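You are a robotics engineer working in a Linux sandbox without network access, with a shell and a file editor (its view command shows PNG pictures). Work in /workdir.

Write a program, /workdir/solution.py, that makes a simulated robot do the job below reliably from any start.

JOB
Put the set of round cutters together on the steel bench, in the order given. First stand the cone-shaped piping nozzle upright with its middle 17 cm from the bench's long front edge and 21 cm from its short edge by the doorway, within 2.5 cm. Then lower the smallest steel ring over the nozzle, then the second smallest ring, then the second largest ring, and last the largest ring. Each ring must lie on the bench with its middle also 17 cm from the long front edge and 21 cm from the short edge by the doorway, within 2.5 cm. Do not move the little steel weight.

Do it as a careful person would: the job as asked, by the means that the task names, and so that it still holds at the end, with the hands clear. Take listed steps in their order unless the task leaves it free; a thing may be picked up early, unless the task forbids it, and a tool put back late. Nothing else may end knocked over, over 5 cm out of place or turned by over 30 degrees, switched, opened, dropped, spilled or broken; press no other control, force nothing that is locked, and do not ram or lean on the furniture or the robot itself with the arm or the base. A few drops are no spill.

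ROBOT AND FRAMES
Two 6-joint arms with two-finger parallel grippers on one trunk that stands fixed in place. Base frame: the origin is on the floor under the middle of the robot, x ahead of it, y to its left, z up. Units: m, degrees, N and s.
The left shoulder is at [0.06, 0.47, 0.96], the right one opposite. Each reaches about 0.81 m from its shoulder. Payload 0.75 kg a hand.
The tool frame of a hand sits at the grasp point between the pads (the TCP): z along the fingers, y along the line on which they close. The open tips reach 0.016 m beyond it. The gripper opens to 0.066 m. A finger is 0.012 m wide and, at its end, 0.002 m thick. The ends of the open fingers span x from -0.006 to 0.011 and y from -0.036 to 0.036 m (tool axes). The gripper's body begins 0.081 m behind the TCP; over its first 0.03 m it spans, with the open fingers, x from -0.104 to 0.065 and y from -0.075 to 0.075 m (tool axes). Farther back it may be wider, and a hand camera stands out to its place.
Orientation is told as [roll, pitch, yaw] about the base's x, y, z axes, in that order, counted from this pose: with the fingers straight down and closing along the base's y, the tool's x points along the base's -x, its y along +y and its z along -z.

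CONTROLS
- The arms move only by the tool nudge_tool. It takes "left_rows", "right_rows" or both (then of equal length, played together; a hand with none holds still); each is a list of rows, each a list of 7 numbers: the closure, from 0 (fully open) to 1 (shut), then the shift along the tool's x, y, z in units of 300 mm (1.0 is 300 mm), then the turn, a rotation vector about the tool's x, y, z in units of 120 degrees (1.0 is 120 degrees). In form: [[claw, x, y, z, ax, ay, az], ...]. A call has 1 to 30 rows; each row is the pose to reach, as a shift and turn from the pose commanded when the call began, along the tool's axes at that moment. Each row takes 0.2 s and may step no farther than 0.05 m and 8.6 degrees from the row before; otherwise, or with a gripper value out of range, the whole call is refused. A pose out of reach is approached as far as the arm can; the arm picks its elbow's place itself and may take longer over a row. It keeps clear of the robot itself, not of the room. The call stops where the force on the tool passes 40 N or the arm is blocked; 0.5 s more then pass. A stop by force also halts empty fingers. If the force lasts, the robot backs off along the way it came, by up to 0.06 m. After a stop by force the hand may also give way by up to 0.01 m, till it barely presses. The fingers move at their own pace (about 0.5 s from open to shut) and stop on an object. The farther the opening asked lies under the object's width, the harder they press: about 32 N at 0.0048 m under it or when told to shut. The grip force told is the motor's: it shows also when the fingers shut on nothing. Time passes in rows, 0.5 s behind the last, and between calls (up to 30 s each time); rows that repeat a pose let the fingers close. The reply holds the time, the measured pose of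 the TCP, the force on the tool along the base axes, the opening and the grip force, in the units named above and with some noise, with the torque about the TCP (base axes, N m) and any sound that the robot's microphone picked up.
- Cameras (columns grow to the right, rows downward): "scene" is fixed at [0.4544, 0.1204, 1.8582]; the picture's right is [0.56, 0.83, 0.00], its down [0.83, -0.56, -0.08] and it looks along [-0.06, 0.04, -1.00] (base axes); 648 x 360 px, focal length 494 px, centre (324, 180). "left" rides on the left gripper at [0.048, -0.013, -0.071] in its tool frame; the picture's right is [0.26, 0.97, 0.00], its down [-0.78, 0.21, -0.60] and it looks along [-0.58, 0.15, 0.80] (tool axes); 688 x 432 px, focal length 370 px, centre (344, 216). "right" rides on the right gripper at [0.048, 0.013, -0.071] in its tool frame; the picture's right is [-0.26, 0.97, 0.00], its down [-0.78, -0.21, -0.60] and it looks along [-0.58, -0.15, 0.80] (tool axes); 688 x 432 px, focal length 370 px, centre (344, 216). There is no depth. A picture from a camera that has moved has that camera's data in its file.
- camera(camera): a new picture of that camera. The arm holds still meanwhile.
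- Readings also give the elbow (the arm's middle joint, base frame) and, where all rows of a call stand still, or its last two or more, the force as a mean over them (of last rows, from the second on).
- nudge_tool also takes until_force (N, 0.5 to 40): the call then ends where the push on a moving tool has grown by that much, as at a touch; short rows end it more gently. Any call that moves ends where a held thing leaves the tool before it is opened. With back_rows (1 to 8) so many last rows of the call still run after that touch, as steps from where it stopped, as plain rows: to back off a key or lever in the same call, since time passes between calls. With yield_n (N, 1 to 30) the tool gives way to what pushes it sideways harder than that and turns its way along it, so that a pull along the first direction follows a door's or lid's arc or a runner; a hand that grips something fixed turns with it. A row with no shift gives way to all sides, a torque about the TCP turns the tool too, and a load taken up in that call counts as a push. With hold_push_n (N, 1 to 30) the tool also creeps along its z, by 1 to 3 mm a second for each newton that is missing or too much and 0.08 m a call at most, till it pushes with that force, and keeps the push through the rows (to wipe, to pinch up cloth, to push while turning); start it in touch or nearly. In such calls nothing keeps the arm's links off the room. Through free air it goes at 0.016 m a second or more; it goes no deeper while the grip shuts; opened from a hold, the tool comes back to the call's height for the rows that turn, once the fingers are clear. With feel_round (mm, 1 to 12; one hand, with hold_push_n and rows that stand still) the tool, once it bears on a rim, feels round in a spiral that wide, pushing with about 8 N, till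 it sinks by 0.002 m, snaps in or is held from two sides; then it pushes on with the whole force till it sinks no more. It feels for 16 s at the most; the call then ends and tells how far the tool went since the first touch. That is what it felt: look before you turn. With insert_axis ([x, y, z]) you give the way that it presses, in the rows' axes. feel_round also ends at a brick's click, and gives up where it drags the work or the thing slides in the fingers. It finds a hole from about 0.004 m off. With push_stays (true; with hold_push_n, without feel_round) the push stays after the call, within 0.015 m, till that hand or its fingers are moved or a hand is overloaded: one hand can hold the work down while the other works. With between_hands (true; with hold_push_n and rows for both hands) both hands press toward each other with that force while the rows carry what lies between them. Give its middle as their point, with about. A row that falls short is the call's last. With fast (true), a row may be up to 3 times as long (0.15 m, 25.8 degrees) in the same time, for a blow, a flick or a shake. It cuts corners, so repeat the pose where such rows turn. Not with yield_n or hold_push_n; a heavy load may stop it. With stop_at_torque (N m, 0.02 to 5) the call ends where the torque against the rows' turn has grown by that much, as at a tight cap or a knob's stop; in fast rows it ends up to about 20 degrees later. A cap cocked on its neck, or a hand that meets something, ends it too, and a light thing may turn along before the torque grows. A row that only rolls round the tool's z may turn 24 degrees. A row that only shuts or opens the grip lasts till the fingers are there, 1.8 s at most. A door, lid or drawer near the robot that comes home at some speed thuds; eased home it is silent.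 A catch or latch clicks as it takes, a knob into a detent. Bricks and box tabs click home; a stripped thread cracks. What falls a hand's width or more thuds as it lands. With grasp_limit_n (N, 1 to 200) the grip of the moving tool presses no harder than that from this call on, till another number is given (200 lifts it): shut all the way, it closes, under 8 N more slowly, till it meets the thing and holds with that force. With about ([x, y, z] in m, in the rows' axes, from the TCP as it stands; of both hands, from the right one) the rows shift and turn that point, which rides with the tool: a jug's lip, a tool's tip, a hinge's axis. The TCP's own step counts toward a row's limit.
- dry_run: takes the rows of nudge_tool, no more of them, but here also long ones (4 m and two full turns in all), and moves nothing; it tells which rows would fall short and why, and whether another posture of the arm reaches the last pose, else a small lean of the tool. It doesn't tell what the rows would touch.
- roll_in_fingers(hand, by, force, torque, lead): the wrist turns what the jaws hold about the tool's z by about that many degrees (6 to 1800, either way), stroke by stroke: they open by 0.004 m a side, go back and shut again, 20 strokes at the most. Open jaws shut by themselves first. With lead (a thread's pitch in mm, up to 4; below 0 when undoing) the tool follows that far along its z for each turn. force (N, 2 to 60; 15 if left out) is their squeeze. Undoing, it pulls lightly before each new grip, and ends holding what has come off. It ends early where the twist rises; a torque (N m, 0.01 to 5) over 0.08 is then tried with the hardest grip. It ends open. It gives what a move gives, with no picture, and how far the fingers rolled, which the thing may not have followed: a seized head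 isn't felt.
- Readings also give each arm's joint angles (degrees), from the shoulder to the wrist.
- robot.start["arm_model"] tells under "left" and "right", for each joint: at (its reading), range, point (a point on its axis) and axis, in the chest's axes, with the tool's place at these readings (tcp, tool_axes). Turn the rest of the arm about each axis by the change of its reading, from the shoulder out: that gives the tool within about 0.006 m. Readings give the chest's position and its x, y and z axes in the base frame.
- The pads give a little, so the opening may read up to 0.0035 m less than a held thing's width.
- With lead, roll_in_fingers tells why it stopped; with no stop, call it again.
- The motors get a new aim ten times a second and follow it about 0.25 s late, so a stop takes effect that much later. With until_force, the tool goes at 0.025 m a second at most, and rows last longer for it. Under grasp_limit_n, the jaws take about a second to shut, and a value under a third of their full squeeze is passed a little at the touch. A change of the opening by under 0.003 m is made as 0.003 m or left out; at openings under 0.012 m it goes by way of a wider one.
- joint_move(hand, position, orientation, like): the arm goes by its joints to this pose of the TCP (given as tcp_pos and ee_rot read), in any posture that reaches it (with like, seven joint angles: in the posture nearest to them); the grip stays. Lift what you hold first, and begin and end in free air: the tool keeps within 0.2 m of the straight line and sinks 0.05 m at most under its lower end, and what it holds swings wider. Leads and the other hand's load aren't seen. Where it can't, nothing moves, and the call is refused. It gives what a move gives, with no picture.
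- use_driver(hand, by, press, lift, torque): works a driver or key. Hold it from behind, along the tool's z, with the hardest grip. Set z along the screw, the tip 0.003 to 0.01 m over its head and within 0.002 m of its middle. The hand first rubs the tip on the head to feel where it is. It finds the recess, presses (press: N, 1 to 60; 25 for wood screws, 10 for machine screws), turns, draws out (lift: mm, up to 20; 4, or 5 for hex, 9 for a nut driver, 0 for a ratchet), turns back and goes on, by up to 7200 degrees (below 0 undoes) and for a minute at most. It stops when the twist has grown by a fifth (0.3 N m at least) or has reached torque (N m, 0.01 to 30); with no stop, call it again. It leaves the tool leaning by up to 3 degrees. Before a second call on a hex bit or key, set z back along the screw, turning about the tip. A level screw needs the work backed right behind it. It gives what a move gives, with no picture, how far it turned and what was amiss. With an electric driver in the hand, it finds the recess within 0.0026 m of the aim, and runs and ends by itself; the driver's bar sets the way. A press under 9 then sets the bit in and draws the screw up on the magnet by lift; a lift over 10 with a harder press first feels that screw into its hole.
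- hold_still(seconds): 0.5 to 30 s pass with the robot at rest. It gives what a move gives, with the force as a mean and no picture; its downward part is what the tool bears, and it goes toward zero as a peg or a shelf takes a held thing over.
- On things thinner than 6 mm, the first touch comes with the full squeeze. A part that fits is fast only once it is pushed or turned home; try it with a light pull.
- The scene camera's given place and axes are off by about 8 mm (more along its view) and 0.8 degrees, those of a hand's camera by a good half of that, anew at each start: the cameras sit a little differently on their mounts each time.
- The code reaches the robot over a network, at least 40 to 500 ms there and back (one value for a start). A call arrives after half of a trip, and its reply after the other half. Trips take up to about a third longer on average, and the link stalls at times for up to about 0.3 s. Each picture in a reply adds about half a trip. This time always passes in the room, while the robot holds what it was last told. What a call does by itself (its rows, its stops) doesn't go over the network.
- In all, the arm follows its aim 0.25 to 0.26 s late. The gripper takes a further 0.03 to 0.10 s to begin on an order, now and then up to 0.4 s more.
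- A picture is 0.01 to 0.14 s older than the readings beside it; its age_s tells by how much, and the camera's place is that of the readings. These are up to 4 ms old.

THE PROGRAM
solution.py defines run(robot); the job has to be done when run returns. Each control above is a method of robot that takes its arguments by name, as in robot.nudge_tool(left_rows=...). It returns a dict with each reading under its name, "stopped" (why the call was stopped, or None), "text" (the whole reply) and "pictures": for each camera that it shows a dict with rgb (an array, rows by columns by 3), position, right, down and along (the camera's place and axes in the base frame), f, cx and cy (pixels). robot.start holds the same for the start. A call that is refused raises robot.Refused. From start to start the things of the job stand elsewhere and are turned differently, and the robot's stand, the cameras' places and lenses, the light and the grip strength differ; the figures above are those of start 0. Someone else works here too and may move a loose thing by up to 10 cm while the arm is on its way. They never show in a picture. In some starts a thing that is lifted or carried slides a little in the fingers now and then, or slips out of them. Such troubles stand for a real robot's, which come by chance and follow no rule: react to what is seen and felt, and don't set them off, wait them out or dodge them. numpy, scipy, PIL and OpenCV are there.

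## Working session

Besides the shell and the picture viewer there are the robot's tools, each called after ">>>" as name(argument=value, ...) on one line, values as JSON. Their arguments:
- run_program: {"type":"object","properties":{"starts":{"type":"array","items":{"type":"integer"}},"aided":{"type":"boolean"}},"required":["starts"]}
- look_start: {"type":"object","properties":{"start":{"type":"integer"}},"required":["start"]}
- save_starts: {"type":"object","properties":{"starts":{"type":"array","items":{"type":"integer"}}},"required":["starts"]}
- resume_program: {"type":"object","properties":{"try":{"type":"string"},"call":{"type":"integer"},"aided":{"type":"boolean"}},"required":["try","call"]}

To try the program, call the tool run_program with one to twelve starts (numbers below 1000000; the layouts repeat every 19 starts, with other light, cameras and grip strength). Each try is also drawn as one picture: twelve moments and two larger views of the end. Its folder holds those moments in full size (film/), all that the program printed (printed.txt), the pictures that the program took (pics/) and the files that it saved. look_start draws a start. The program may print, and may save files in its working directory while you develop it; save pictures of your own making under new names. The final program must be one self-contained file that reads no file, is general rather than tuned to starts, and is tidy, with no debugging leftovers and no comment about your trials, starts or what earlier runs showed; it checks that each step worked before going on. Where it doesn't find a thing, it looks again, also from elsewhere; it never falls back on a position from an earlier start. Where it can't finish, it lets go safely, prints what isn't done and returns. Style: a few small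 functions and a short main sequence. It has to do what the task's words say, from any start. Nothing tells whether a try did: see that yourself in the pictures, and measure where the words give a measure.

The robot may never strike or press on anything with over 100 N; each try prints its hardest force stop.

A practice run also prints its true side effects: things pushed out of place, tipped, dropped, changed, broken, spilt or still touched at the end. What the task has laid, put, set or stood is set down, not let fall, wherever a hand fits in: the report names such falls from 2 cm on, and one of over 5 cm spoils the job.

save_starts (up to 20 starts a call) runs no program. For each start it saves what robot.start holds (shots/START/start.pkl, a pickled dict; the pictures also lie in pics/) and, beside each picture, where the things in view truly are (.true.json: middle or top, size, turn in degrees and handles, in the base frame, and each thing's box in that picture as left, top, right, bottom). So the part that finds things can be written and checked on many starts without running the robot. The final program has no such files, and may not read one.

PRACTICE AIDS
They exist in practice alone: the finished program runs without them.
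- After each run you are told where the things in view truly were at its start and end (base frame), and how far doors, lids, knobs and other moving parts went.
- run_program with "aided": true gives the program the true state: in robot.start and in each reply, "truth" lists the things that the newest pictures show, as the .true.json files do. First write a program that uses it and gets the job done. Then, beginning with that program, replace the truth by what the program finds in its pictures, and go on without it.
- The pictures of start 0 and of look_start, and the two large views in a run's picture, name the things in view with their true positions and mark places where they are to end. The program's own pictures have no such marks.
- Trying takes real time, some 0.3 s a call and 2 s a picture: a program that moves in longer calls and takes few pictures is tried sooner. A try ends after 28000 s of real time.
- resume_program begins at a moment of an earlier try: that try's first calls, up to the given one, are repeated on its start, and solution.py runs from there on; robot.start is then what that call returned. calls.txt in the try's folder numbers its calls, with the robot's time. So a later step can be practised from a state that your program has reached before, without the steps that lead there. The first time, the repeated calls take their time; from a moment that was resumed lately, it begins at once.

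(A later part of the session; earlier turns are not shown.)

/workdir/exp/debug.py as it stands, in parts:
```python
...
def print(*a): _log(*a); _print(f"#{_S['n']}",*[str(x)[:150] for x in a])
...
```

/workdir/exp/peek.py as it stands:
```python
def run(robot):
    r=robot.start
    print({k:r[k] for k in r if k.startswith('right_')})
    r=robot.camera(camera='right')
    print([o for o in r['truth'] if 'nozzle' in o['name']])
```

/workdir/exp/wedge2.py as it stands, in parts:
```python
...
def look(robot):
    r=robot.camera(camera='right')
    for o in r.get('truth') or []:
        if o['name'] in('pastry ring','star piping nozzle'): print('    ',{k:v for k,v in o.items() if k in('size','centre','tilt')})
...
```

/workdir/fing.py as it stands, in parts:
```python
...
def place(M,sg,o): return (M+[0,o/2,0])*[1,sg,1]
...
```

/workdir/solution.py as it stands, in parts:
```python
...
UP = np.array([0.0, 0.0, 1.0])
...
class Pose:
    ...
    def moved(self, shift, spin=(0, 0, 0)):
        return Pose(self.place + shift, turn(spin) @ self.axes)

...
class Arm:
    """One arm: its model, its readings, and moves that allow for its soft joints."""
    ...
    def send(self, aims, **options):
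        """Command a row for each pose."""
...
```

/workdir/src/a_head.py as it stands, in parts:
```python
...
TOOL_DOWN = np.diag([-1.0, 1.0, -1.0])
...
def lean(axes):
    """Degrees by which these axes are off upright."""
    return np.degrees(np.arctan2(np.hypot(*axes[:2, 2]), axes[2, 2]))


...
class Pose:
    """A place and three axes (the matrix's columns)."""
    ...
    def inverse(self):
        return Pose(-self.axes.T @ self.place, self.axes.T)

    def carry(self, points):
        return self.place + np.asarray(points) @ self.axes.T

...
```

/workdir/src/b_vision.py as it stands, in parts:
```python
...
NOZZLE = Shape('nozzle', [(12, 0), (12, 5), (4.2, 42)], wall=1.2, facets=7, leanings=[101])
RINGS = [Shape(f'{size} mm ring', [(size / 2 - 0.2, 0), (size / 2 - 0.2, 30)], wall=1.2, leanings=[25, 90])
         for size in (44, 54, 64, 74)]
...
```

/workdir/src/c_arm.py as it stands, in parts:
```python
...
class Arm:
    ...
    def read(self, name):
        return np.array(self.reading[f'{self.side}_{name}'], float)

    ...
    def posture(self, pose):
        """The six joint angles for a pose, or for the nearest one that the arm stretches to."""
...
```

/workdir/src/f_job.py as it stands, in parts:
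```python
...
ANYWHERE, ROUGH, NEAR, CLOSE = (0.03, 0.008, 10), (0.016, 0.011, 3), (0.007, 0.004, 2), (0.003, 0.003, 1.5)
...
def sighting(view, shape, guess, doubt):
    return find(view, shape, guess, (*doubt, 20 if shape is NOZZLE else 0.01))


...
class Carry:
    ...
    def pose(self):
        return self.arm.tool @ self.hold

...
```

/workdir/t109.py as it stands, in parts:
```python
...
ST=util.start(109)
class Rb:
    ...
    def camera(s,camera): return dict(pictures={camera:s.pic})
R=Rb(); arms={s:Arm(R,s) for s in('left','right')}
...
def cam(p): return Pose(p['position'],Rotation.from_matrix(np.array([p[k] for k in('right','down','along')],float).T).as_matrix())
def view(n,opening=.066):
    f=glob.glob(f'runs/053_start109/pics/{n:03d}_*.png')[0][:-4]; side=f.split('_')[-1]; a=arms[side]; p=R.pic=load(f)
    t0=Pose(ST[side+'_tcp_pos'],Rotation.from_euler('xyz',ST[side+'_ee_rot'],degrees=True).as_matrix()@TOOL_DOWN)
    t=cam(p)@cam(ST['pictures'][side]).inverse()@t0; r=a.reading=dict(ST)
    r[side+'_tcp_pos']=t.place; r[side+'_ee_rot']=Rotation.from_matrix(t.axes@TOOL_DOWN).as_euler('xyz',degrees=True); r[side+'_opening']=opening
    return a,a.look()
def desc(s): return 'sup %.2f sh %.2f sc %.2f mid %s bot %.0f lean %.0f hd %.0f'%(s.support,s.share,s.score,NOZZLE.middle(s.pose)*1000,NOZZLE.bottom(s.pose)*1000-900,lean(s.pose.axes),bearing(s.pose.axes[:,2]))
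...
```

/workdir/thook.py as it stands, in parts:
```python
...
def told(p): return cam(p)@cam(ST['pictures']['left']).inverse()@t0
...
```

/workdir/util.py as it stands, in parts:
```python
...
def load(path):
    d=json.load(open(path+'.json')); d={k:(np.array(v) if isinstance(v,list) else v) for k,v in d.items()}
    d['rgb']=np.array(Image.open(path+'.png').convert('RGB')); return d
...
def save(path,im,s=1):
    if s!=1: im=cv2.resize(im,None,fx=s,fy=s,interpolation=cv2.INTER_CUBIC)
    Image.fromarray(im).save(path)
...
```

```bash
cd /workdir; cp solution.py exp/peek.py; cp old/final_053.py solution.py; cat t0.out t1.out; ls runs | grep 054; ls runs/054*/pics | tail -4
```

```text
047_start81 3 noz EXP sup 0.62 sh 1.00 sc 0.31 mid [544.   5. 917.] bot -4 lean 2 | SK sup 0.60 sh 0.91 sc 0.25 mid [619. -28. 927.] bot 18 lean 104 gain -0.06 t7 
047_start81 5 noz EXP sup 0.69 sh 1.00 sc 0.39 mid [593. -71. 917.] bot -4 lean 1 | SK sup 0.64 sh 1.00 sc 0.33 mid [612. -56. 907.] bot -16 lean 8 gain -0.06 t7 
046_start91 0 noz EXP sup 0.66 sh 1.00 sc 0.36 mid [409. 462. 921.] bot -1 lean 1 | SK sup 0.67 sh 1.00 sc 0.37 mid [409. 462. 921.] bot -1 lean 1 gain 0.01 t6 
046_start85 0 noz EXP sup 0.55 sh 1.00 sc 0.24 mid [ 539. -156.  912.] bot -9 lean 2 | SK sup 0.51 sh 1.00 sc 0.16 mid [ 580. -220.  906.] bot -7 lean 117 gain -0.08 t6 
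040_start43 0 44  EXP sup 0.56 sh 1.00 sc 0.20 mid [681. -17. 951.] bot 35 lean 3 | SK sup 0.59 sh 0.91 sc 0.27 mid [654. -15. 916.] bot -6 lean 88 gain 0.07 t10 
040_start43 9 44  EXP sup 0.66 sh 0.82 sc 0.24 mid [646. -12. 917.] bot -0 lean 5 | SK sup 0.84 sh 0.75 sc 0.44 mid [648. -21. 913.] bot -9 lean 91 gain 0.20 t12 ***
040_start43 11 44  EXP sup 0.54 sh 1.00 sc 0.15 mid [619.   9. 944.] bot 26 lean 7 | SK sup 0.80 sh 1.00 sc 0.44 mid [654. -26. 931.] bot 8 lean 88 gain 0.29 t14 ***
040_start43 12 44  EXP sup 0.58 sh 1.00 sc 0.27 mid [657. -18. 920.] bot -2 lean 91 | SK sup 0.61 sh 1.00 sc 0.30 mid [657. -17. 920.] bot -2 lean 87 gain 0.03 t11 
040_start43 13 44  EXP sup 0.63 sh 1.00 sc 0.32 mid [655. -18. 919.] bot -3 lean 91 | SK sup 0.64 sh 1.00 sc 0.33 mid [655. -18. 919.] bot -3 lean 89 gain 0.01 t10 
039_start43 17 44  EXP sup 0.49 sh 1.00 sc 0.15 mid [ 636. -415.  925.] bot -1 lean 69 | SK sup 0.45 sh 0.78 sc 0.09 mid [ 740. -415.  935.] bot 18 lean 6 gain -0.06 t13 
039_start43 18 44  EXP sup 0.54 sh 0.88 sc 0.13 mid [ 659. -456.  931.] bot 5 lean 56 | SK sup 0.44 sh 1.00 sc 0.13 mid [ 620. -465.  916.] bot -6 lean 89 gain 0.00 t12 
039_start43 19 44  EXP sup 0.53 sh 1.00 sc 0.17 mid [ 626. -425.  936.] bot 9 lean 58 | SK sup 0.43 sh 1.00 sc 0.12 mid [ 597. -453.  926.] bot 4 lean 89 gain -0.05 t9 
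039_start43 22 44  EXP sup 0.55 sh 1.00 sc 0.20 mid [ 600. -430.  929.] bot 3 lean 66 | SK sup 0.40 sh 1.00 sc 0.06 mid [ 587. -416.  914.] bot -9 lean 93 gain -0.15 t10 
039_start24 0 noz EXP sup 0.69 sh 1.00 sc 0.38 mid [683. 104. 919.] bot -2 lean 4 | SK sup 0.67 sh 1.00 sc 0.36 mid [685. 103. 918.] bot -5 lean 13 gain -0.02 t6 
038_start73 3 noz EXP sup 0.66 sh 1.00 sc 0.36 mid [566. 168. 916.] bot -5 lean 1 | SK sup 0.68 sh 1.00 sc 0.38 mid [566. 168. 916.] bot -6 lean 1 gain 0.02 t7 
035_start33 0 noz EXP sup 0.58 sh 1.00 sc 0.28 mid [698. 106. 917.] bot -4 lean 2 | SK sup 0.57 sh 1.00 sc 0.26 mid [697. 106. 917.] bot -5 lean 10 gain -0.02 t5 
034_start32 2 noz EXP sup 0.49 sh 1.00 sc 0.12 mid [ 458. -272.  942.] bot 21 lean 3 | SK sup 0.76 sh 1.00 sc 0.39 mid [ 472. -174.  913.] bot 4 lean 100 gain 0.26 t7 ***
033_start24 23 noz EXP sup 0.68 sh 1.00 sc 0.35 mid [568. -47. 904.] bot -7 lean 110 | SK sup 0.70 sh 1.00 sc 0.39 mid [582. -44. 900.] bot -11 lean 109 gain 0.04 t7 
033_start24 27 noz EXP sup 0.70 sh 1.00 sc 0.39 mid [605. -34. 901.] bot -8 lean 102 | SK sup 0.72 sh 1.00 sc 0.41 mid [607. -32. 899.] bot -10 lean 101 gain 0.02 t6 
True [ 2  4  3  0  1  2  1  6 11 15  3  1  0  0]
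False [ 5 12  8  1  4  2  1  7 11 17 15 18  2  0]
047_start90 0 noz EXP sup 0.65 sh 1.00 sc 0.34 mid [695. 103. 916.] bot -6 lean 2 | SK sup 0.68 sh 1.00 sc 0.36 mid [694. 103. 916.] bot -7 lean 13 gain 0.02 t6 
047_start90 3 noz EXP sup 0.65 sh 0.57 sc 0.21 mid [562.  42. 899.] bot -23 lean 6 | SK sup 0.59 sh 1.00 sc 0.24 mid [580. 142. 917.] bot 7 lean 96 gain 0.03 t5 
047_start90 4 noz EXP sup 0.59 sh 0.76 sc 0.20 mid [563.  49. 899.] bot -23 lean 6 | SK sup 0.59 sh 1.00 sc 0.22 mid [542. 126. 933.] bot 23 lean 96 gain 0.02 t5 
047_start90 8 noz EXP sup 0.58 sh 1.00 sc 0.18 mid [583.  34. 925.] bot 4 lean 1 | SK sup 0.59 sh 1.00 sc 0.25 mid [584.  32. 924.] bot 2 lean 8 gain 0.08 t4 
047_start90 9 noz EXP sup 0.67 sh 1.00 sc 0.34 mid [571.  44. 907.] bot -15 lean 6 | SK sup 0.67 sh 1.00 sc 0.34 mid [572.  45. 907.] bot -16 lean 10 gain -0.00 t7 
047_start90 10 noz EXP sup 0.66 sh 1.00 sc 0.36 mid [564.  50. 912.] bot -9 lean 1 | SK sup 0.64 sh 1.00 sc 0.34 mid [565.  51. 912.] bot -10 lean 5 gain -0.03 t6 
047_start90 13 noz EXP sup 0.63 sh 1.00 sc 0.31 mid [571. -26. 914.] bot -8 lean 2 | SK sup 0.57 sh 1.00 sc 0.26 mid [572. -25. 912.] bot -12 lean 15 gain -0.05 t6 
047_start90 15 noz EXP sup 0.61 sh 1.00 sc 0.31 mid [573. -23. 912.] bot -10 lean 3 | SK sup 0.64 sh 1.00 sc 0.33 mid [585. -11. 908.] bot -14 lean 9 gain 0.03 t6 
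047_start90 29 54  EXP sup 0.65 sh 1.00 sc 0.35 mid [437. -14. 918.] bot 3 lean 0 | SK sup 0.65 sh 1.00 sc 0.35 mid [437. -14. 918.] bot 2 lean 0 gain -0.00 t11 
046_start93 0 noz EXP sup 0.68 sh 1.00 sc 0.36 mid [497. 264. 910.] bot -11 lean 4 | SK sup 0.70 sh 1.00 sc 0.39 mid [496. 264. 911.] bot -11 lean 5 gain 0.03 t6 
046_start90 0 noz EXP sup 0.67 sh 1.00 sc 0.35 mid [696. 102. 916.] bot -5 lean 2 | SK sup 0.68 sh 1.00 sc 0.37 mid [695. 103. 916.] bot -7 lean 12 gain 0.01 t7 
046_start90 3 noz EXP sup 0.64 sh 0.66 sc 0.23 mid [563.  45. 899.] bot -24 lean 6 | SK sup 0.61 sh 1.00 sc 0.25 mid [576. 132. 916.] bot 5 lean 94 gain 0.03 t6 
046_start90 4 noz EXP sup 0.67 sh 1.00 sc 0.36 mid [570.  54. 911.] bot -11 lean 2 | SK sup 0.66 sh 1.00 sc 0.35 mid [570.  55. 910.] bot -11 lean 3 gain -0.01 t6 
046_start90 7 noz EXP sup 0.69 sh 0.94 sc 0.36 mid [499.  -2. 902.] bot -19 lean 1 | SK sup 0.70 sh 0.94 sc 0.37 mid [499.  -1. 902.] bot -20 lean 7 gain 0.00 t7 
046_start90 12 44  EXP sup 0.45 sh 1.00 sc 0.14 mid [493.   6. 903.] bot -13 lean 3 | SK sup 0.62 sh 0.86 sc 0.27 mid [463.   3. 920.] bot -4 lean 29 gain 0.13 t13 ***
046_start90 28 54  EXP sup 0.63 sh 1.00 sc 0.32 mid [435. -18. 919.] bot 3 lean 2 | SK sup 0.62 sh 1.00 sc 0.32 mid [435. -18. 919.] bot 3 lean 2 gain -0.01 t9 
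046_start90 30 54  EXP sup 0.60 sh 1.00 sc 0.30 mid [437. -14. 917.] bot 2 lean 0 | SK sup 0.60 sh 1.00 sc 0.30 mid [437. -14. 917.] bot 2 lean 0 gain 0.00 t9 
046_start90 43 54  EXP sup 0.66 sh 1.00 sc 0.35 mid [538.   0. 904.] bot -11 lean 0 | SK sup 0.66 sh 1.00 sc 0.36 mid [538.   0. 904.] bot -11 lean 0 gain 0.00 t12 
046_start90 46 54  EXP sup 0.56 sh 1.00 sc 0.24 mid [ 566. -112.  887.] bot -30 lean 4 | SK sup 0.76 sh 0.53 sc 0.30 mid [ 533. -178.  912.] bot -17 lean 79 gain 0.06 t11 
046_start90 47 54  EXP sup 0.62 sh 1.00 sc 0.31 mid [ 563. -115.  884.] bot -33 lean 5 | SK sup 0.63 sh 1.00 sc 0.33 mid [ 563. -115.  885.] bot -33 lean 6 gain 0.02 t12 
046_start90 50 44  EXP sup 0.63 sh 1.00 sc 0.28 mid [ 561. -111.  919.] bot 3 lean 3 | SK sup 0.67 sh 0.56 sc 0.25 mid [ 546. -187.  898.] bot -26 lean 78 gain -0.03 t14 
046_start90 51 44  EXP sup 0.64 sh 1.00 sc 0.29 mid [ 562. -111.  920.] bot 4 lean 3 | SK sup 0.44 sh 1.00 sc 0.12 mid [ 566. -104.  900.] bot -25 lean 74 gain -0.16 t9 
046_start90 52 44  EXP sup 0.48 sh 0.75 sc 0.12 mid [510.  31. 895.] bot -20 lean 1 | SK sup 0.49 sh 1.00 sc 0.17 mid [520.  17. 894.] bot -29 lean 30 gain 0.05 t13 
046_start90 55 44  EXP sup 0.58 sh 0.72 sc 0.12 mid [443.   1. 953.] bot 37 lean 3 | SK sup 0.57 sh 0.61 sc 0.16 mid [443.  -3. 953.] bot 33 lean 17 gain 0.05 t10 
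041_start43 0 44  EXP sup 0.58 sh 1.00 sc 0.22 mid [688. -15. 951.] bot 36 lean 1 | SK sup 0.64 sh 0.91 sc 0.32 mid [655. -14. 916.] bot -6 lean 87 gain 0.10 t13 ***
041_start43 1 44  EXP sup 0.62 sh 1.00 sc 0.31 mid [656. -18. 920.] bot -2 lean 88 | SK sup 0.61 sh 1.00 sc 0.31 mid [656. -18. 920.] bot -3 lean 89 gain -0.00 t10 
039_start52 0 noz EXP sup 0.62 sh 1.00 sc 0.30 mid [715.  94. 910.] bot -11 lean 0 | SK sup 0.70 sh 1.00 sc 0.37 mid [700. 101. 914.] bot -10 lean 17 gain 0.07 t5 
039_start52 2 noz EXP sup 0.56 sh 0.85 sc 0.15 mid [772. 166. 912.] bot -10 lean 9 | SK sup 0.74 sh 1.00 sc 0.42 mid [752. 122. 904.] bot -5 lean 101 gain 0.27 t6 ***
039_start52 6 noz EXP sup 0.51 sh 0.86 sc 0.11 mid [ 658. -102.  911.] bot -11 lean 4 | SK sup 0.73 sh 0.91 sc 0.36 mid [728. -75. 897.] bot -14 lean 110 gain 0.25 t7 ***
039_start52 7 noz EXP sup 0.60 sh 1.00 sc 0.21 mid [ 653. -106.  918.] bot -3 lean 3 | SK sup 0.68 sh 1.00 sc 0.35 mid [ 653. -106.  918.] bot -4 lean 6 gain 0.14 t6 ***
039_start33 0 noz EXP sup 0.65 sh 1.00 sc 0.34 mid [695. 102. 915.] bot -6 lean 2 | SK sup 0.65 sh 1.00 sc 0.33 mid [699. 100. 914.] bot -10 lean 17 gain -0.01 t7 
039_start33 1 noz EXP sup 0.60 sh 1.00 sc 0.29 mid [694.  97. 919.] bot -3 lean 1 | SK sup 0.60 sh 1.00 sc 0.29 mid [693.  98. 919.] bot -4 lean 14 gain 0.00 t6 
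039_start33 3 noz EXP sup 0.66 sh 1.00 sc 0.35 mid [613.  71. 920.] bot -1 lean 2 | SK sup 0.63 sh 1.00 sc 0.32 mid [611.  72. 921.] bot -2 lean 12 gain -0.03 t5 
038_start82 0 noz EXP sup 0.67 sh 1.00 sc 0.36 mid [591.  17. 921.] bot -1 lean 5 | SK sup 0.67 sh 1.00 sc 0.37 mid [592.  17. 921.] bot -2 lean 7 gain 0.01 t6 
038_start82 3 noz EXP sup 0.65 sh 1.00 sc 0.34 mid [512. -43. 911.] bot -10 lean 1 | SK sup 0.67 sh 1.00 sc 0.34 mid [517. -42. 909.] bot -13 lean 4 gain 0.00 t6 
038_start82 8 44  EXP sup 0.65 sh 1.00 sc 0.35 mid [572. -22. 909.] bot -7 lean 1 | SK sup 0.69 sh 1.00 sc 0.39 mid [569. -24. 911.] bot -5 lean 1 gain 0.04 t11 
035_start34 4 noz EXP sup 0.67 sh 1.00 sc 0.37 mid [468. 243. 919.] bot -2 lean 1 | SK sup 0.68 sh 1.00 sc 0.37 mid [468. 243. 919.] bot -2 lean 1 gain 0.01 t6 
035_start31 0 noz EXP sup 0.70 sh 1.00 sc 0.39 mid [525. 225. 920.] bot -2 lean 2 | SK sup 0.69 sh 1.00 sc 0.38 mid [525. 225. 919.] bot -3 lean 2 gain -0.01 t6 
034_start31 0 noz EXP sup 0.69 sh 1.00 sc 0.39 mid [525. 225. 919.] bot -2 lean 2 | SK sup 0.69 sh 1.00 sc 0.39 mid [525. 225. 919.] bot -2 lean 2 gain 0.00 t6 
034_start31 7 44  EXP sup 0.64 sh 1.00 sc 0.34 mid [418. 151. 944.] bot 27 lean 6 | SK sup 0.64 sh 1.00 sc 0.34 mid [418. 151. 943.] bot 27 lean 3 gain 0.00 t13 
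034_start31 10 44  EXP sup 0.64 sh 1.00 sc 0.34 mid [420. 160. 941.] bot 26 lean 2 | SK sup 0.64 sh 1.00 sc 0.34 mid [420. 160. 941.] bot 26 lean 2 gain 0.00 t12 
034_start31 17 44  EXP sup 0.64 sh 1.00 sc 0.33 mid [416. 144. 946.] bot 30 lean 2 | SK sup 0.69 sh 1.00 sc 0.36 mid [416. 144. 946.] bot 30 lean 4 gain 0.03 t14 
034_start31 20 44  EXP sup 0.66 sh 1.00 sc 0.36 mid [418. 146. 943.] bot 27 lean 2 | SK sup 0.72 sh 1.00 sc 0.39 mid [418. 146. 943.] bot 28 lean 2 gain 0.03 t13 
034_start31 29 44  EXP sup 0.62 sh 1.00 sc 0.30 mid [397. 152. 939.] bot 22 lean 7 | SK sup 0.63 sh 1.00 sc 0.32 mid [397. 152. 940.] bot 22 lean 7 gain 0.03 t13 
034_start31 30 44  EXP sup 0.66 sh 1.00 sc 0.34 mid [400. 134. 944.] bot 27 lean 4 | SK sup 0.68 sh 1.00 sc 0.35 mid [400. 134. 943.] bot 27 lean 4 gain 0.01 t13 
034_start31 31 44  EXP sup 0.60 sh 1.00 sc 0.29 mid [388. 146. 939.] bot 23 lean 3 | SK sup 0.60 sh 1.00 sc 0.30 mid [388. 146. 938.] bot 22 lean 3 gain 0.00 t14 
034_start31 33 44  EXP sup 0.60 sh 1.00 sc 0.29 mid [386. 144. 938.] bot 22 lean 3 | SK sup 0.61 sh 1.00 sc 0.30 mid [386. 144. 939.] bot 22 lean 3 gain 0.01 t13 
034_start31 39 44  EXP sup 0.58 sh 1.00 sc 0.27 mid [387. 133. 938.] bot 22 lean 2 | SK sup 0.58 sh 1.00 sc 0.27 mid [388. 133. 938.] bot 21 lean 4 gain -0.00 t13 
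034_start31 40 44  EXP sup 0.62 sh 1.00 sc 0.32 mid [387. 146. 938.] bot 23 lean 0 | SK sup 0.61 sh 1.00 sc 0.31 mid [387. 146. 938.] bot 23 lean 1 gain -0.00 t13 
034_start27 0 noz EXP sup 0.67 sh 1.00 sc 0.36 mid [454. 295. 921.] bot -1 lean 3 | SK sup 0.70 sh 1.00 sc 0.32 mid [562. 263. 923.] bot -1 lean 26 gain -0.04 t6 
034_start27 17 54  EXP sup 0.64 sh 1.00 sc 0.34 mid [433. 164. 918.] bot 3 lean 1 | SK sup 0.64 sh 1.00 sc 0.34 mid [433. 164. 918.] bot 3 lean 1 gain 0.00 t13 
True [ 2  1  2  1  1  4  7 14  7  2  0  0  0  0]
False [ 3  0  3  2  0  6 16 24  8 16 19 11  1  0]ls: cannot access 'runs/054*/pics': No such file or directory
```

```bash
cd /workdir; export OMP_NUM_THREADS=1 OPENBLAS_NUM_THREADS=1; cat > tq2.py <<'E'
from t109 import *
np.set_printoptions(precision=1)
for n in (74,81,89):
    a,v=view(n); print(n,a.told.place*1000,a.read('ee_rot'),a.posture(a.told))
E
python3 tq2.py; cat runs/055_start109/calls.txt | tail -8; ls runs/055_start109/pics; cat runs/055_start109/printed.txt | head -3
```

```text
74 [323.    3.5 979.5] [  0.2 -33.9  49.7] [ 63.7  28.2  78.1 -11.5  41.1  20.5]
81 [352.9  53.4 950.9] [ -8.5 -34.   54.5] [ 65.6  41.8  62.3 -20.6  45.7  24.2]
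89 [501.6  -3.6 981.3] [ -7.1 -38.4   4.2] [ 56.7  67.8  10.4 -34.6  83.6  53.2]
70 294.6 s nudge_tool
71 294.9 s camera
72 297.6 s nudge_tool
73 299.0 s nudge_tool
74 300.5 s nudge_tool
75 301.9 s nudge_tool
76 303.5 s nudge_tool
77 303.7 s camera
099_right.json
099_right.png
{'right_tcp_pos': [0.5011, -0.0019, 0.964], 'right_ee_rot': [-6.6, -47.1, 4.7], 'right_wrist_force': [10.2, 15.3, -1.8], 'right_mean force': [7.61, 12.64, -3.26], 'right_wrist_torque': [-0.18, 0.16, -0.2], 'right_opening': 0.0157, 'right_grasp_force': 5.5, 'right_joint angles': [58.4, 48.1, 0.0, 45.1, -44.9, 68.1, 67.0], 'right_elbow': [0.1979, -0.2459, 1.116]}
[{'name': 'star piping nozzle', 'centre': [0.506, -0.013, 0.943], 'size': [0.024, 0.024, 0.042], 'yaw': 155.0, 'tilt': 4, 'foot_top_z': [0.921, 0.965]}]
```

View /workdir/runs/055_start109/film.png

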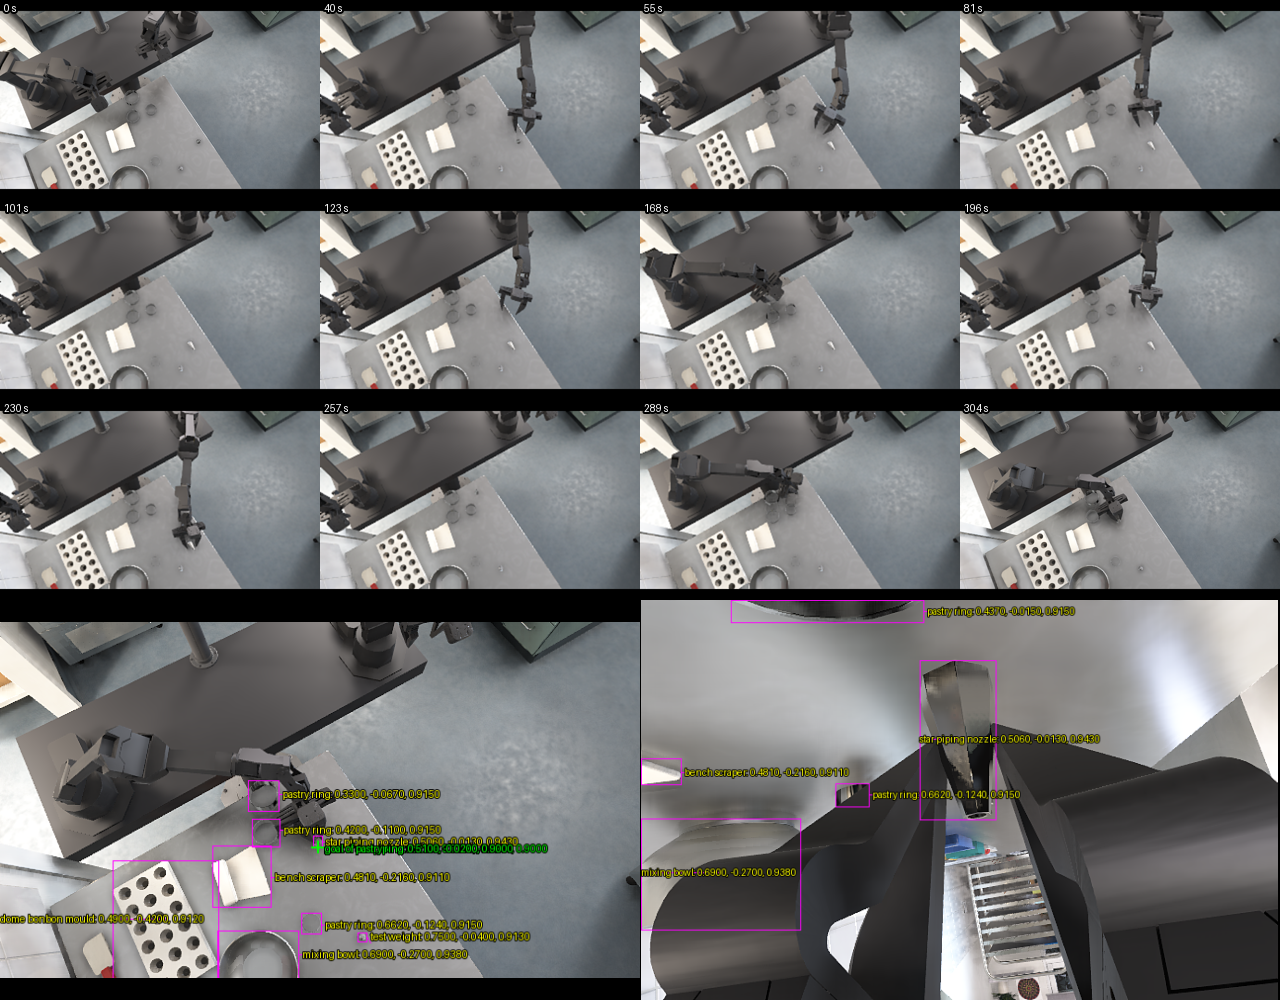

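```bash
cd /workdir; cat src/[a-f]_*.py > solution.py; cat >> solution.py <<'E'

def run(robot):
    np.set_printoptions(precision=2,suppress=True,linewidth=200)
    a=Arm.__new__(Arm); a.robot,a.side,a.reading=robot,'right',robot.start
    a.claw=1.0; a.aim=a.told
    for k in range(16):
        a.send([a.aim.moved(-0.002*UP)]*3)
        print(2*k+2,a.told.place*1000,a.read('joint angles'),a.read('wrist_force'))
    r=robot.camera(camera='right')
    print([o for o in r['truth'] if 'nozzle' in o['name']])
E
ls src
```

```text
a_head.py
b_vision.py
c_arm.py
d_scene.py
e_plan.py
f_job.py
```

>>> resume_program(try="053_start109", call=76, aided=true)

```text
start 109: the program ran to its end; ended at 326 s after 17 calls; force stops 0; side effects: nozzle is still touched; picture: runs/056_start109/film.png
truly, at the start (base frame, m): star piping nozzle middle [0.693, 0.102, 0.921], turned 112.0 degrees; pastry ring middle [0.662, -0.124, 0.915], turned -73.0 degrees; pastry ring middle [0.437, -0.015, 0.915], turned -164.0 degrees; pastry ring middle [0.42, -0.11, 0.915], turned -90.0 degrees; pastry ring middle [0.33, -0.067, 0.915], turned 5.0 degrees; bench scraper middle [0.481, -0.216, 0.911], turned -100.0 degrees; dome bonbon mould middle [0.49, -0.42, 0.912], turned -180.0 degrees; mixing bowl middle [0.69, -0.27, 0.938], turned -180.0 degrees
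truly, at the end (base frame, m): star piping nozzle middle [0.507, -0.01, 0.936], turned 154.0 degrees; pastry ring middle [0.662, -0.124, 0.915], turned -73.0 degrees; pastry ring middle [0.437, -0.015, 0.915], turned -164.0 degrees; pastry ring middle [0.42, -0.11, 0.915], turned -90.0 degrees; pastry ring middle [0.33, -0.067, 0.915], turned 5.0 degrees; bench scraper middle [0.481, -0.216, 0.911], turned -100.0 degrees; test weight middle [0.75, -0.04, 0.913], turned -90.0 degrees; mixing bowl middle [0.69, -0.27, 0.938], turned -180.0 degrees; dome bonbon mould middle [0.49, -0.42, 0.912], turned -180.0 degrees
2 [501.4  -1.5 964.6] [ 58.4  48.1   0.   45.1 -44.9  67.9  67.2] [ 8.8 13.8 -1. ]
4 [501.2  -0.8 965.1] [ 58.4  48.    0.   45.1 -44.9  67.8  67.3] [ 8.3 13.5 -1. ]
6 [501.5  -0.2 964.5] [ 58.4  48.    0.   45.4 -45.   67.4  67.7] [14.9 24.8  2.4]
8 [501.9  -0.  964.1] [ 58.4  47.9   0.   45.7 -45.3  67.   68. ] [14.  21.6  1.4]
10 [501.7  -0.4 963.4] [ 58.5  47.9   0.   45.9 -45.4  67.   68.2] [ 8.  13.3 -0.6]
12 [501.9  -0.1 962.9] [ 58.5  47.8   0.   46.1 -45.5  66.7  68.5] [11.8 20.   2.4]
14 [501.9  -0.2 962.6] [ 58.5  47.8   0.   46.3 -45.6  66.6  68.7] [11.1 18.4  3.5]
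16 [501.9  -0.1 962.3] [ 58.5  47.8   0.   46.4 -45.7  66.4  68.9] [10.  17.7  3.3]
18 [501.8  -0.2 961. ] [ 58.5  47.8   0.   46.7 -45.8  66.2  69.3] [10.8 16.4  3.2]
20 [501.7  -0.1 958.9] [ 58.5  47.7   0.   47.2 -46.   65.9  69.6] [10.  15.1  2.4]
22 [501.4  -0.1 957.3] [ 58.5  47.7   0.   47.6 -46.1  65.7  69.9] [ 9.8 15.7  2.6]
24 [501.5   0.4 957.4] [ 58.5  47.7   0.   47.6 -46.1  65.5  70. ] [3.2 5.3 2. ]
26 [501.2   0.3 957.4] [ 58.6  47.7   0.   47.6 -46.2  65.5  70.1] [0.8 2.2 1.3]
28 [501.3   0.8 957.5] [ 58.6  47.7   0.   47.6 -46.3  65.3  70.4] [5.7 6.6 3.6]
30 [501.8   1.4 957.2] [ 58.6  47.7   0.   47.7 -46.4  65.2  70.6] [2.3 4.6 3.6]
32 [501.8   1.8 956.9] [ 58.6  47.7   0.   47.7 -46.4  65.1  70.6] [-0.4 -0.2  3.5]
[{'name': 'star piping nozzle', 'centre': [0.507, -0.01, 0.936], 'size': [0.024, 0.024, 0.042], 'yaw': 154.0, 'tilt': 6, 'foot_top_z': [0.913, 0.958]}]
```

```bash
cd /workdir; cp solution.py exp/peek.py; cp old/final_053.py solution.py
```

```text
(no output)
```

```bash
cd /workdir; export OMP_NUM_THREADS=1 OPENBLAS_NUM_THREADS=1; cat > tq2.py <<'E'
from t109 import *
np.set_printoptions(precision=2)
a=arms['right']; a.reading=dict(ST,right_tcp_pos=[0.5011, -0.0019, 0.964],right_ee_rot=[-6.6, -47.1, 4.7])
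t=a.told
for d in (0,.005,.01,.02,.032): print(d,a.posture(t.moved(-d*UP)))
for b in Arm.BODY: P=t.carry(b); print(P[P[:,2].argmin()]*1000)
for f in ('runs/055_start109/pics/099_right','runs/056_start109/pics/'+sorted(os.listdir('runs/056_start109/pics'))[-1][:-4]):
    p=R.pic=load(f); t0=Pose(ST['right_tcp_pos'],Rotation.from_euler('xyz',ST['right_ee_rot'],degrees=True).as_matrix()@TOOL_DOWN)
    print(p['position'],p['along'])
    t=cam(p)@cam(ST['pictures']['right']).inverse()@t0
    a.reading=dict(ST,right_tcp_pos=t.place,right_ee_rot=Rotation.from_matrix(t.axes@TOOL_DOWN).as_euler('xyz',degrees=True),right_opening=.0157)
    v=a.look(); s=sighting(v,NOZZLE,Pose([.505,-.005,t.place[2]-.035]),ROUGH); print(t.place,desc(s),s.pose.place)
    s=sighting(v,RINGS[0],Pose([.662,-.124,.905]),ROUGH); print(s.support,s.pose.place,lean(s.pose.axes))
print(f)
E
python3 tq2.py; python3 -c "
from PIL import Image;import glob
a=Image.open('runs/055_start109/pics/099_right.png');b=Image.open(sorted(glob.glob('runs/056_start109/pics/*.png'))[-1]);c=Image.new('RGB',(1376,432));c.paste(a,(0,0));c.paste(b,(688,0));c.save('pics/a.png')"
```

```text
0 [ 58.45  59.18  34.17 -44.98  67.88  67.2 ]
0.005 [ 58.45  59.29  34.92 -45.23  67.28  67.86]
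0.01 [ 58.45  59.42  35.63 -45.48  66.68  68.51]
0.02 [ 58.45  59.74  36.94 -46.    65.54  69.79]
0.032 [ 58.45  60.23  38.33 -46.64  64.25  71.29]
[433.47  76.59 990.62]
[406.94  24.46 964.56]
[ 451.55   27.87 1034.93]
[403.54  41.02 996.48]
[0.42 0.01 0.98] [ 0.98 -0.16 -0.11]
[ 0.5  -0.    0.96] sup 0.73 sh 0.86 sc 0.39 mid [508.54  -3.08 951.08] bot 29 lean 4 hd 136 [ 0.51 -0.    0.93]
0.0 [ 0.69 -0.13  0.92] 2.2817015211932143
[0.42 0.02 0.97] [ 0.98 -0.16 -0.09]
[0.5  0.   0.96] sup 0.74 sh 0.85 sc 0.40 mid [510.47   0.49 943.49] bot 22 lean 2 hd 19 [0.51 0.   0.92]
0.0 [ 0.67 -0.11  0.93] 2.6849185560565725
runs/056_start109/pics/117_right
```

View /workdir/pics/a.png

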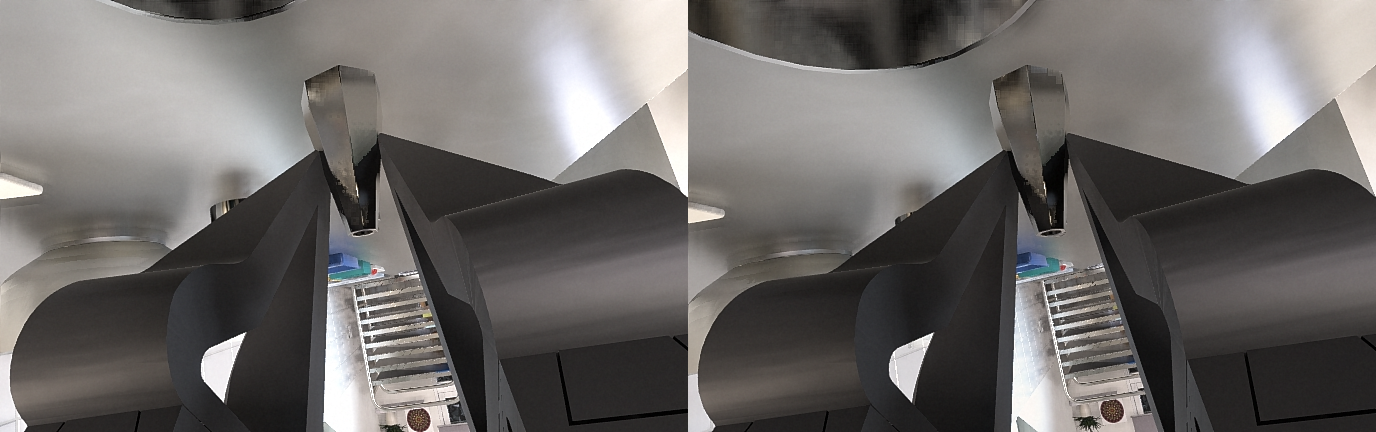

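```bash
cd /workdir; cat > tsink.py <<'E'
import glob,re,numpy as np
out=[]
for f in sorted(glob.glob('runs/0[2-5]*/log.txt')):
    L=open(f).read().split('\n'); plan=''; seq=None
    for l in L+['end']:
        if l.startswith('PLAN'): plan=l
        m=re.match(r' #(\d+) (\w) (\w+) z(-?\d+) err \[(.*?)\] (\S+) F \[(.*?)\]',l)
        if m:
            by=m[3]; z=float(m[4])+float(m[5].split()[2])
            if by=='set_down': seq=[z]; continue
            if by=='sink' and seq is not None: seq.append(z); continue
        if seq is not None and len(seq)>1 and (m or l=='end'):
            out.append((f.split('/')[1],plan[5:45],seq[0]-seq[-1],np.round(-np.diff(seq),1))); seq=None
        elif m: seq=None
s=np.array([o[2] for o in out]); print(len(s),np.histogram(s,np.arange(-2,40,2)))
for o in out:
    if o[2]<11 or o[2]>22 or (o[3][:-1]<3).any(): print(o)
E
python3 tsink.py | cut -c1-170; grep -n "touch_down\|def sink" src/*.py
```

```text
80 (array([ 0,  1,  0,  2,  1,  2,  8,  4, 13, 21, 15,  7,  2,  2,  0,  0,  1,
        0,  0,  0]), array([-2,  0,  2,  4,  6,  8, 10, 12, 14, 16, 18, 20, 22, 24, 26, 28, 30,
       32, 34, 36, 38]))
('021_start18', 'nozzle l +20/0 s0.4', 17.5, array([ 4.7,  8. ,  2.8,  2.2, -0.2]))
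('026_start24', 'nozzle r +30/0 s9.9', 4.400000000000002, array([3.2, 1.2]))
('026_start24', '44 mm  r +25/0 s3.6 ASIDE', 18.0, array([4.1, 5.4, 5.7, 2. , 0.8]))
('033_start24', 'nozzle r +135/0 s20.1 ASIDE lean 101>101', 22.5, array([6.7, 6.6, 2.8, 5.6, 0.8]))
('033_start24', 'nozzle l +155/0 s21.4 ASIDE lean 103>103', 9.399999999999999, array([5.8, 2.9, 0.7]))
('034_start26', 'nozzle l -10/0 s1.0', 21.199999999999996, array([6.3, 7.4, 2.2, 3.9, 1.4]))
('034_start27', 'nozzle l +15/0 s0.5', 19.5, array([ 6.8,  5.8,  2.3,  5. , -0.4]))
('034_start32', 'nozzle r +0/0 s0.3', 17.1, array([4.3, 5.6, 4.1, 2.3, 0.8]))
('035_start34', 'nozzle l +0/0 s0.0', 22.400000000000002, array([5.7, 5. , 4.9, 2.7, 2.9, 1.2]))
('035_start36', '44 mm  l +100/0 s0.8 ASIDE lean 90>90', 6.800000000000004, array([5.2, 1.6]))
('038_start73', 'nozzle l +20/0 s0.4', 8.600000000000001, array([6.2, 2.4]))
('038_start73', 'nozzle l +15/0 s1.1', 15.100000000000001, array([5.3, 5. , 2.9, 1.9]))
('038_start82', 'nozzle l +45/0 s4.3', 0.20000000000000284, array([0.2]))
('038_start82', 'nozzle r +30/0 s2.3', 10.700000000000003, array([6.7, 3. , 1. ]))
('039_start43', 'nozzle r +40/0 s2.5', -3.8999999999999986, array([-3.9]))
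('046_start90', 'nozzle r +50/0 s5.1', 31.799999999999997, array([5.3, 8.6, 4.5, 8.2, 3.3, 1.9]))
('046_start90', 'nozzle r +50/0 s7.2', 15.0, array([5.7, 6.7, 2.5, 0.1]))
('046_start90', '54 mm  r +40/0 s2.7 ASIDE', 4.899999999999999, array([4.6, 0.3]))
('047_start81', 'nozzle l +55/0 s8.6 ASIDE', 25.6, array([ 6.8,  6.8,  4.9,  4.3,  3.4, -0.6]))
('047_start81', 'nozzle r +35/0 s3.2', 16.0, array([3.4, 5.8, 2.6, 3.9, 0.3]))
('052_start100', 'nozzle l +55/0 s7.7 ASIDE', 24.6, array([13.8,  6.9,  4.1, -0.2]))
('052_start100', '44 mm  r +55/0 s29.3 ASIDE', 20.0, array([ 5.6,  6.4,  5.2,  2.8, -0. ]))
('052_start96', 'nozzle l +20/0 s0.8', 17.300000000000004, array([5. , 8.2, 2.8, 1.3]))
src/f_job.py:188:    def sink(self, tool):
src/f_job.py:196:    def touch_down(self):
src/f_job.py:206:        self.touch_down()
src/f_job.py:252:                (self.shed if is_wide(self.shape) else self.touch_down)()
src/f_job.py:265:            self.touch_down()
```

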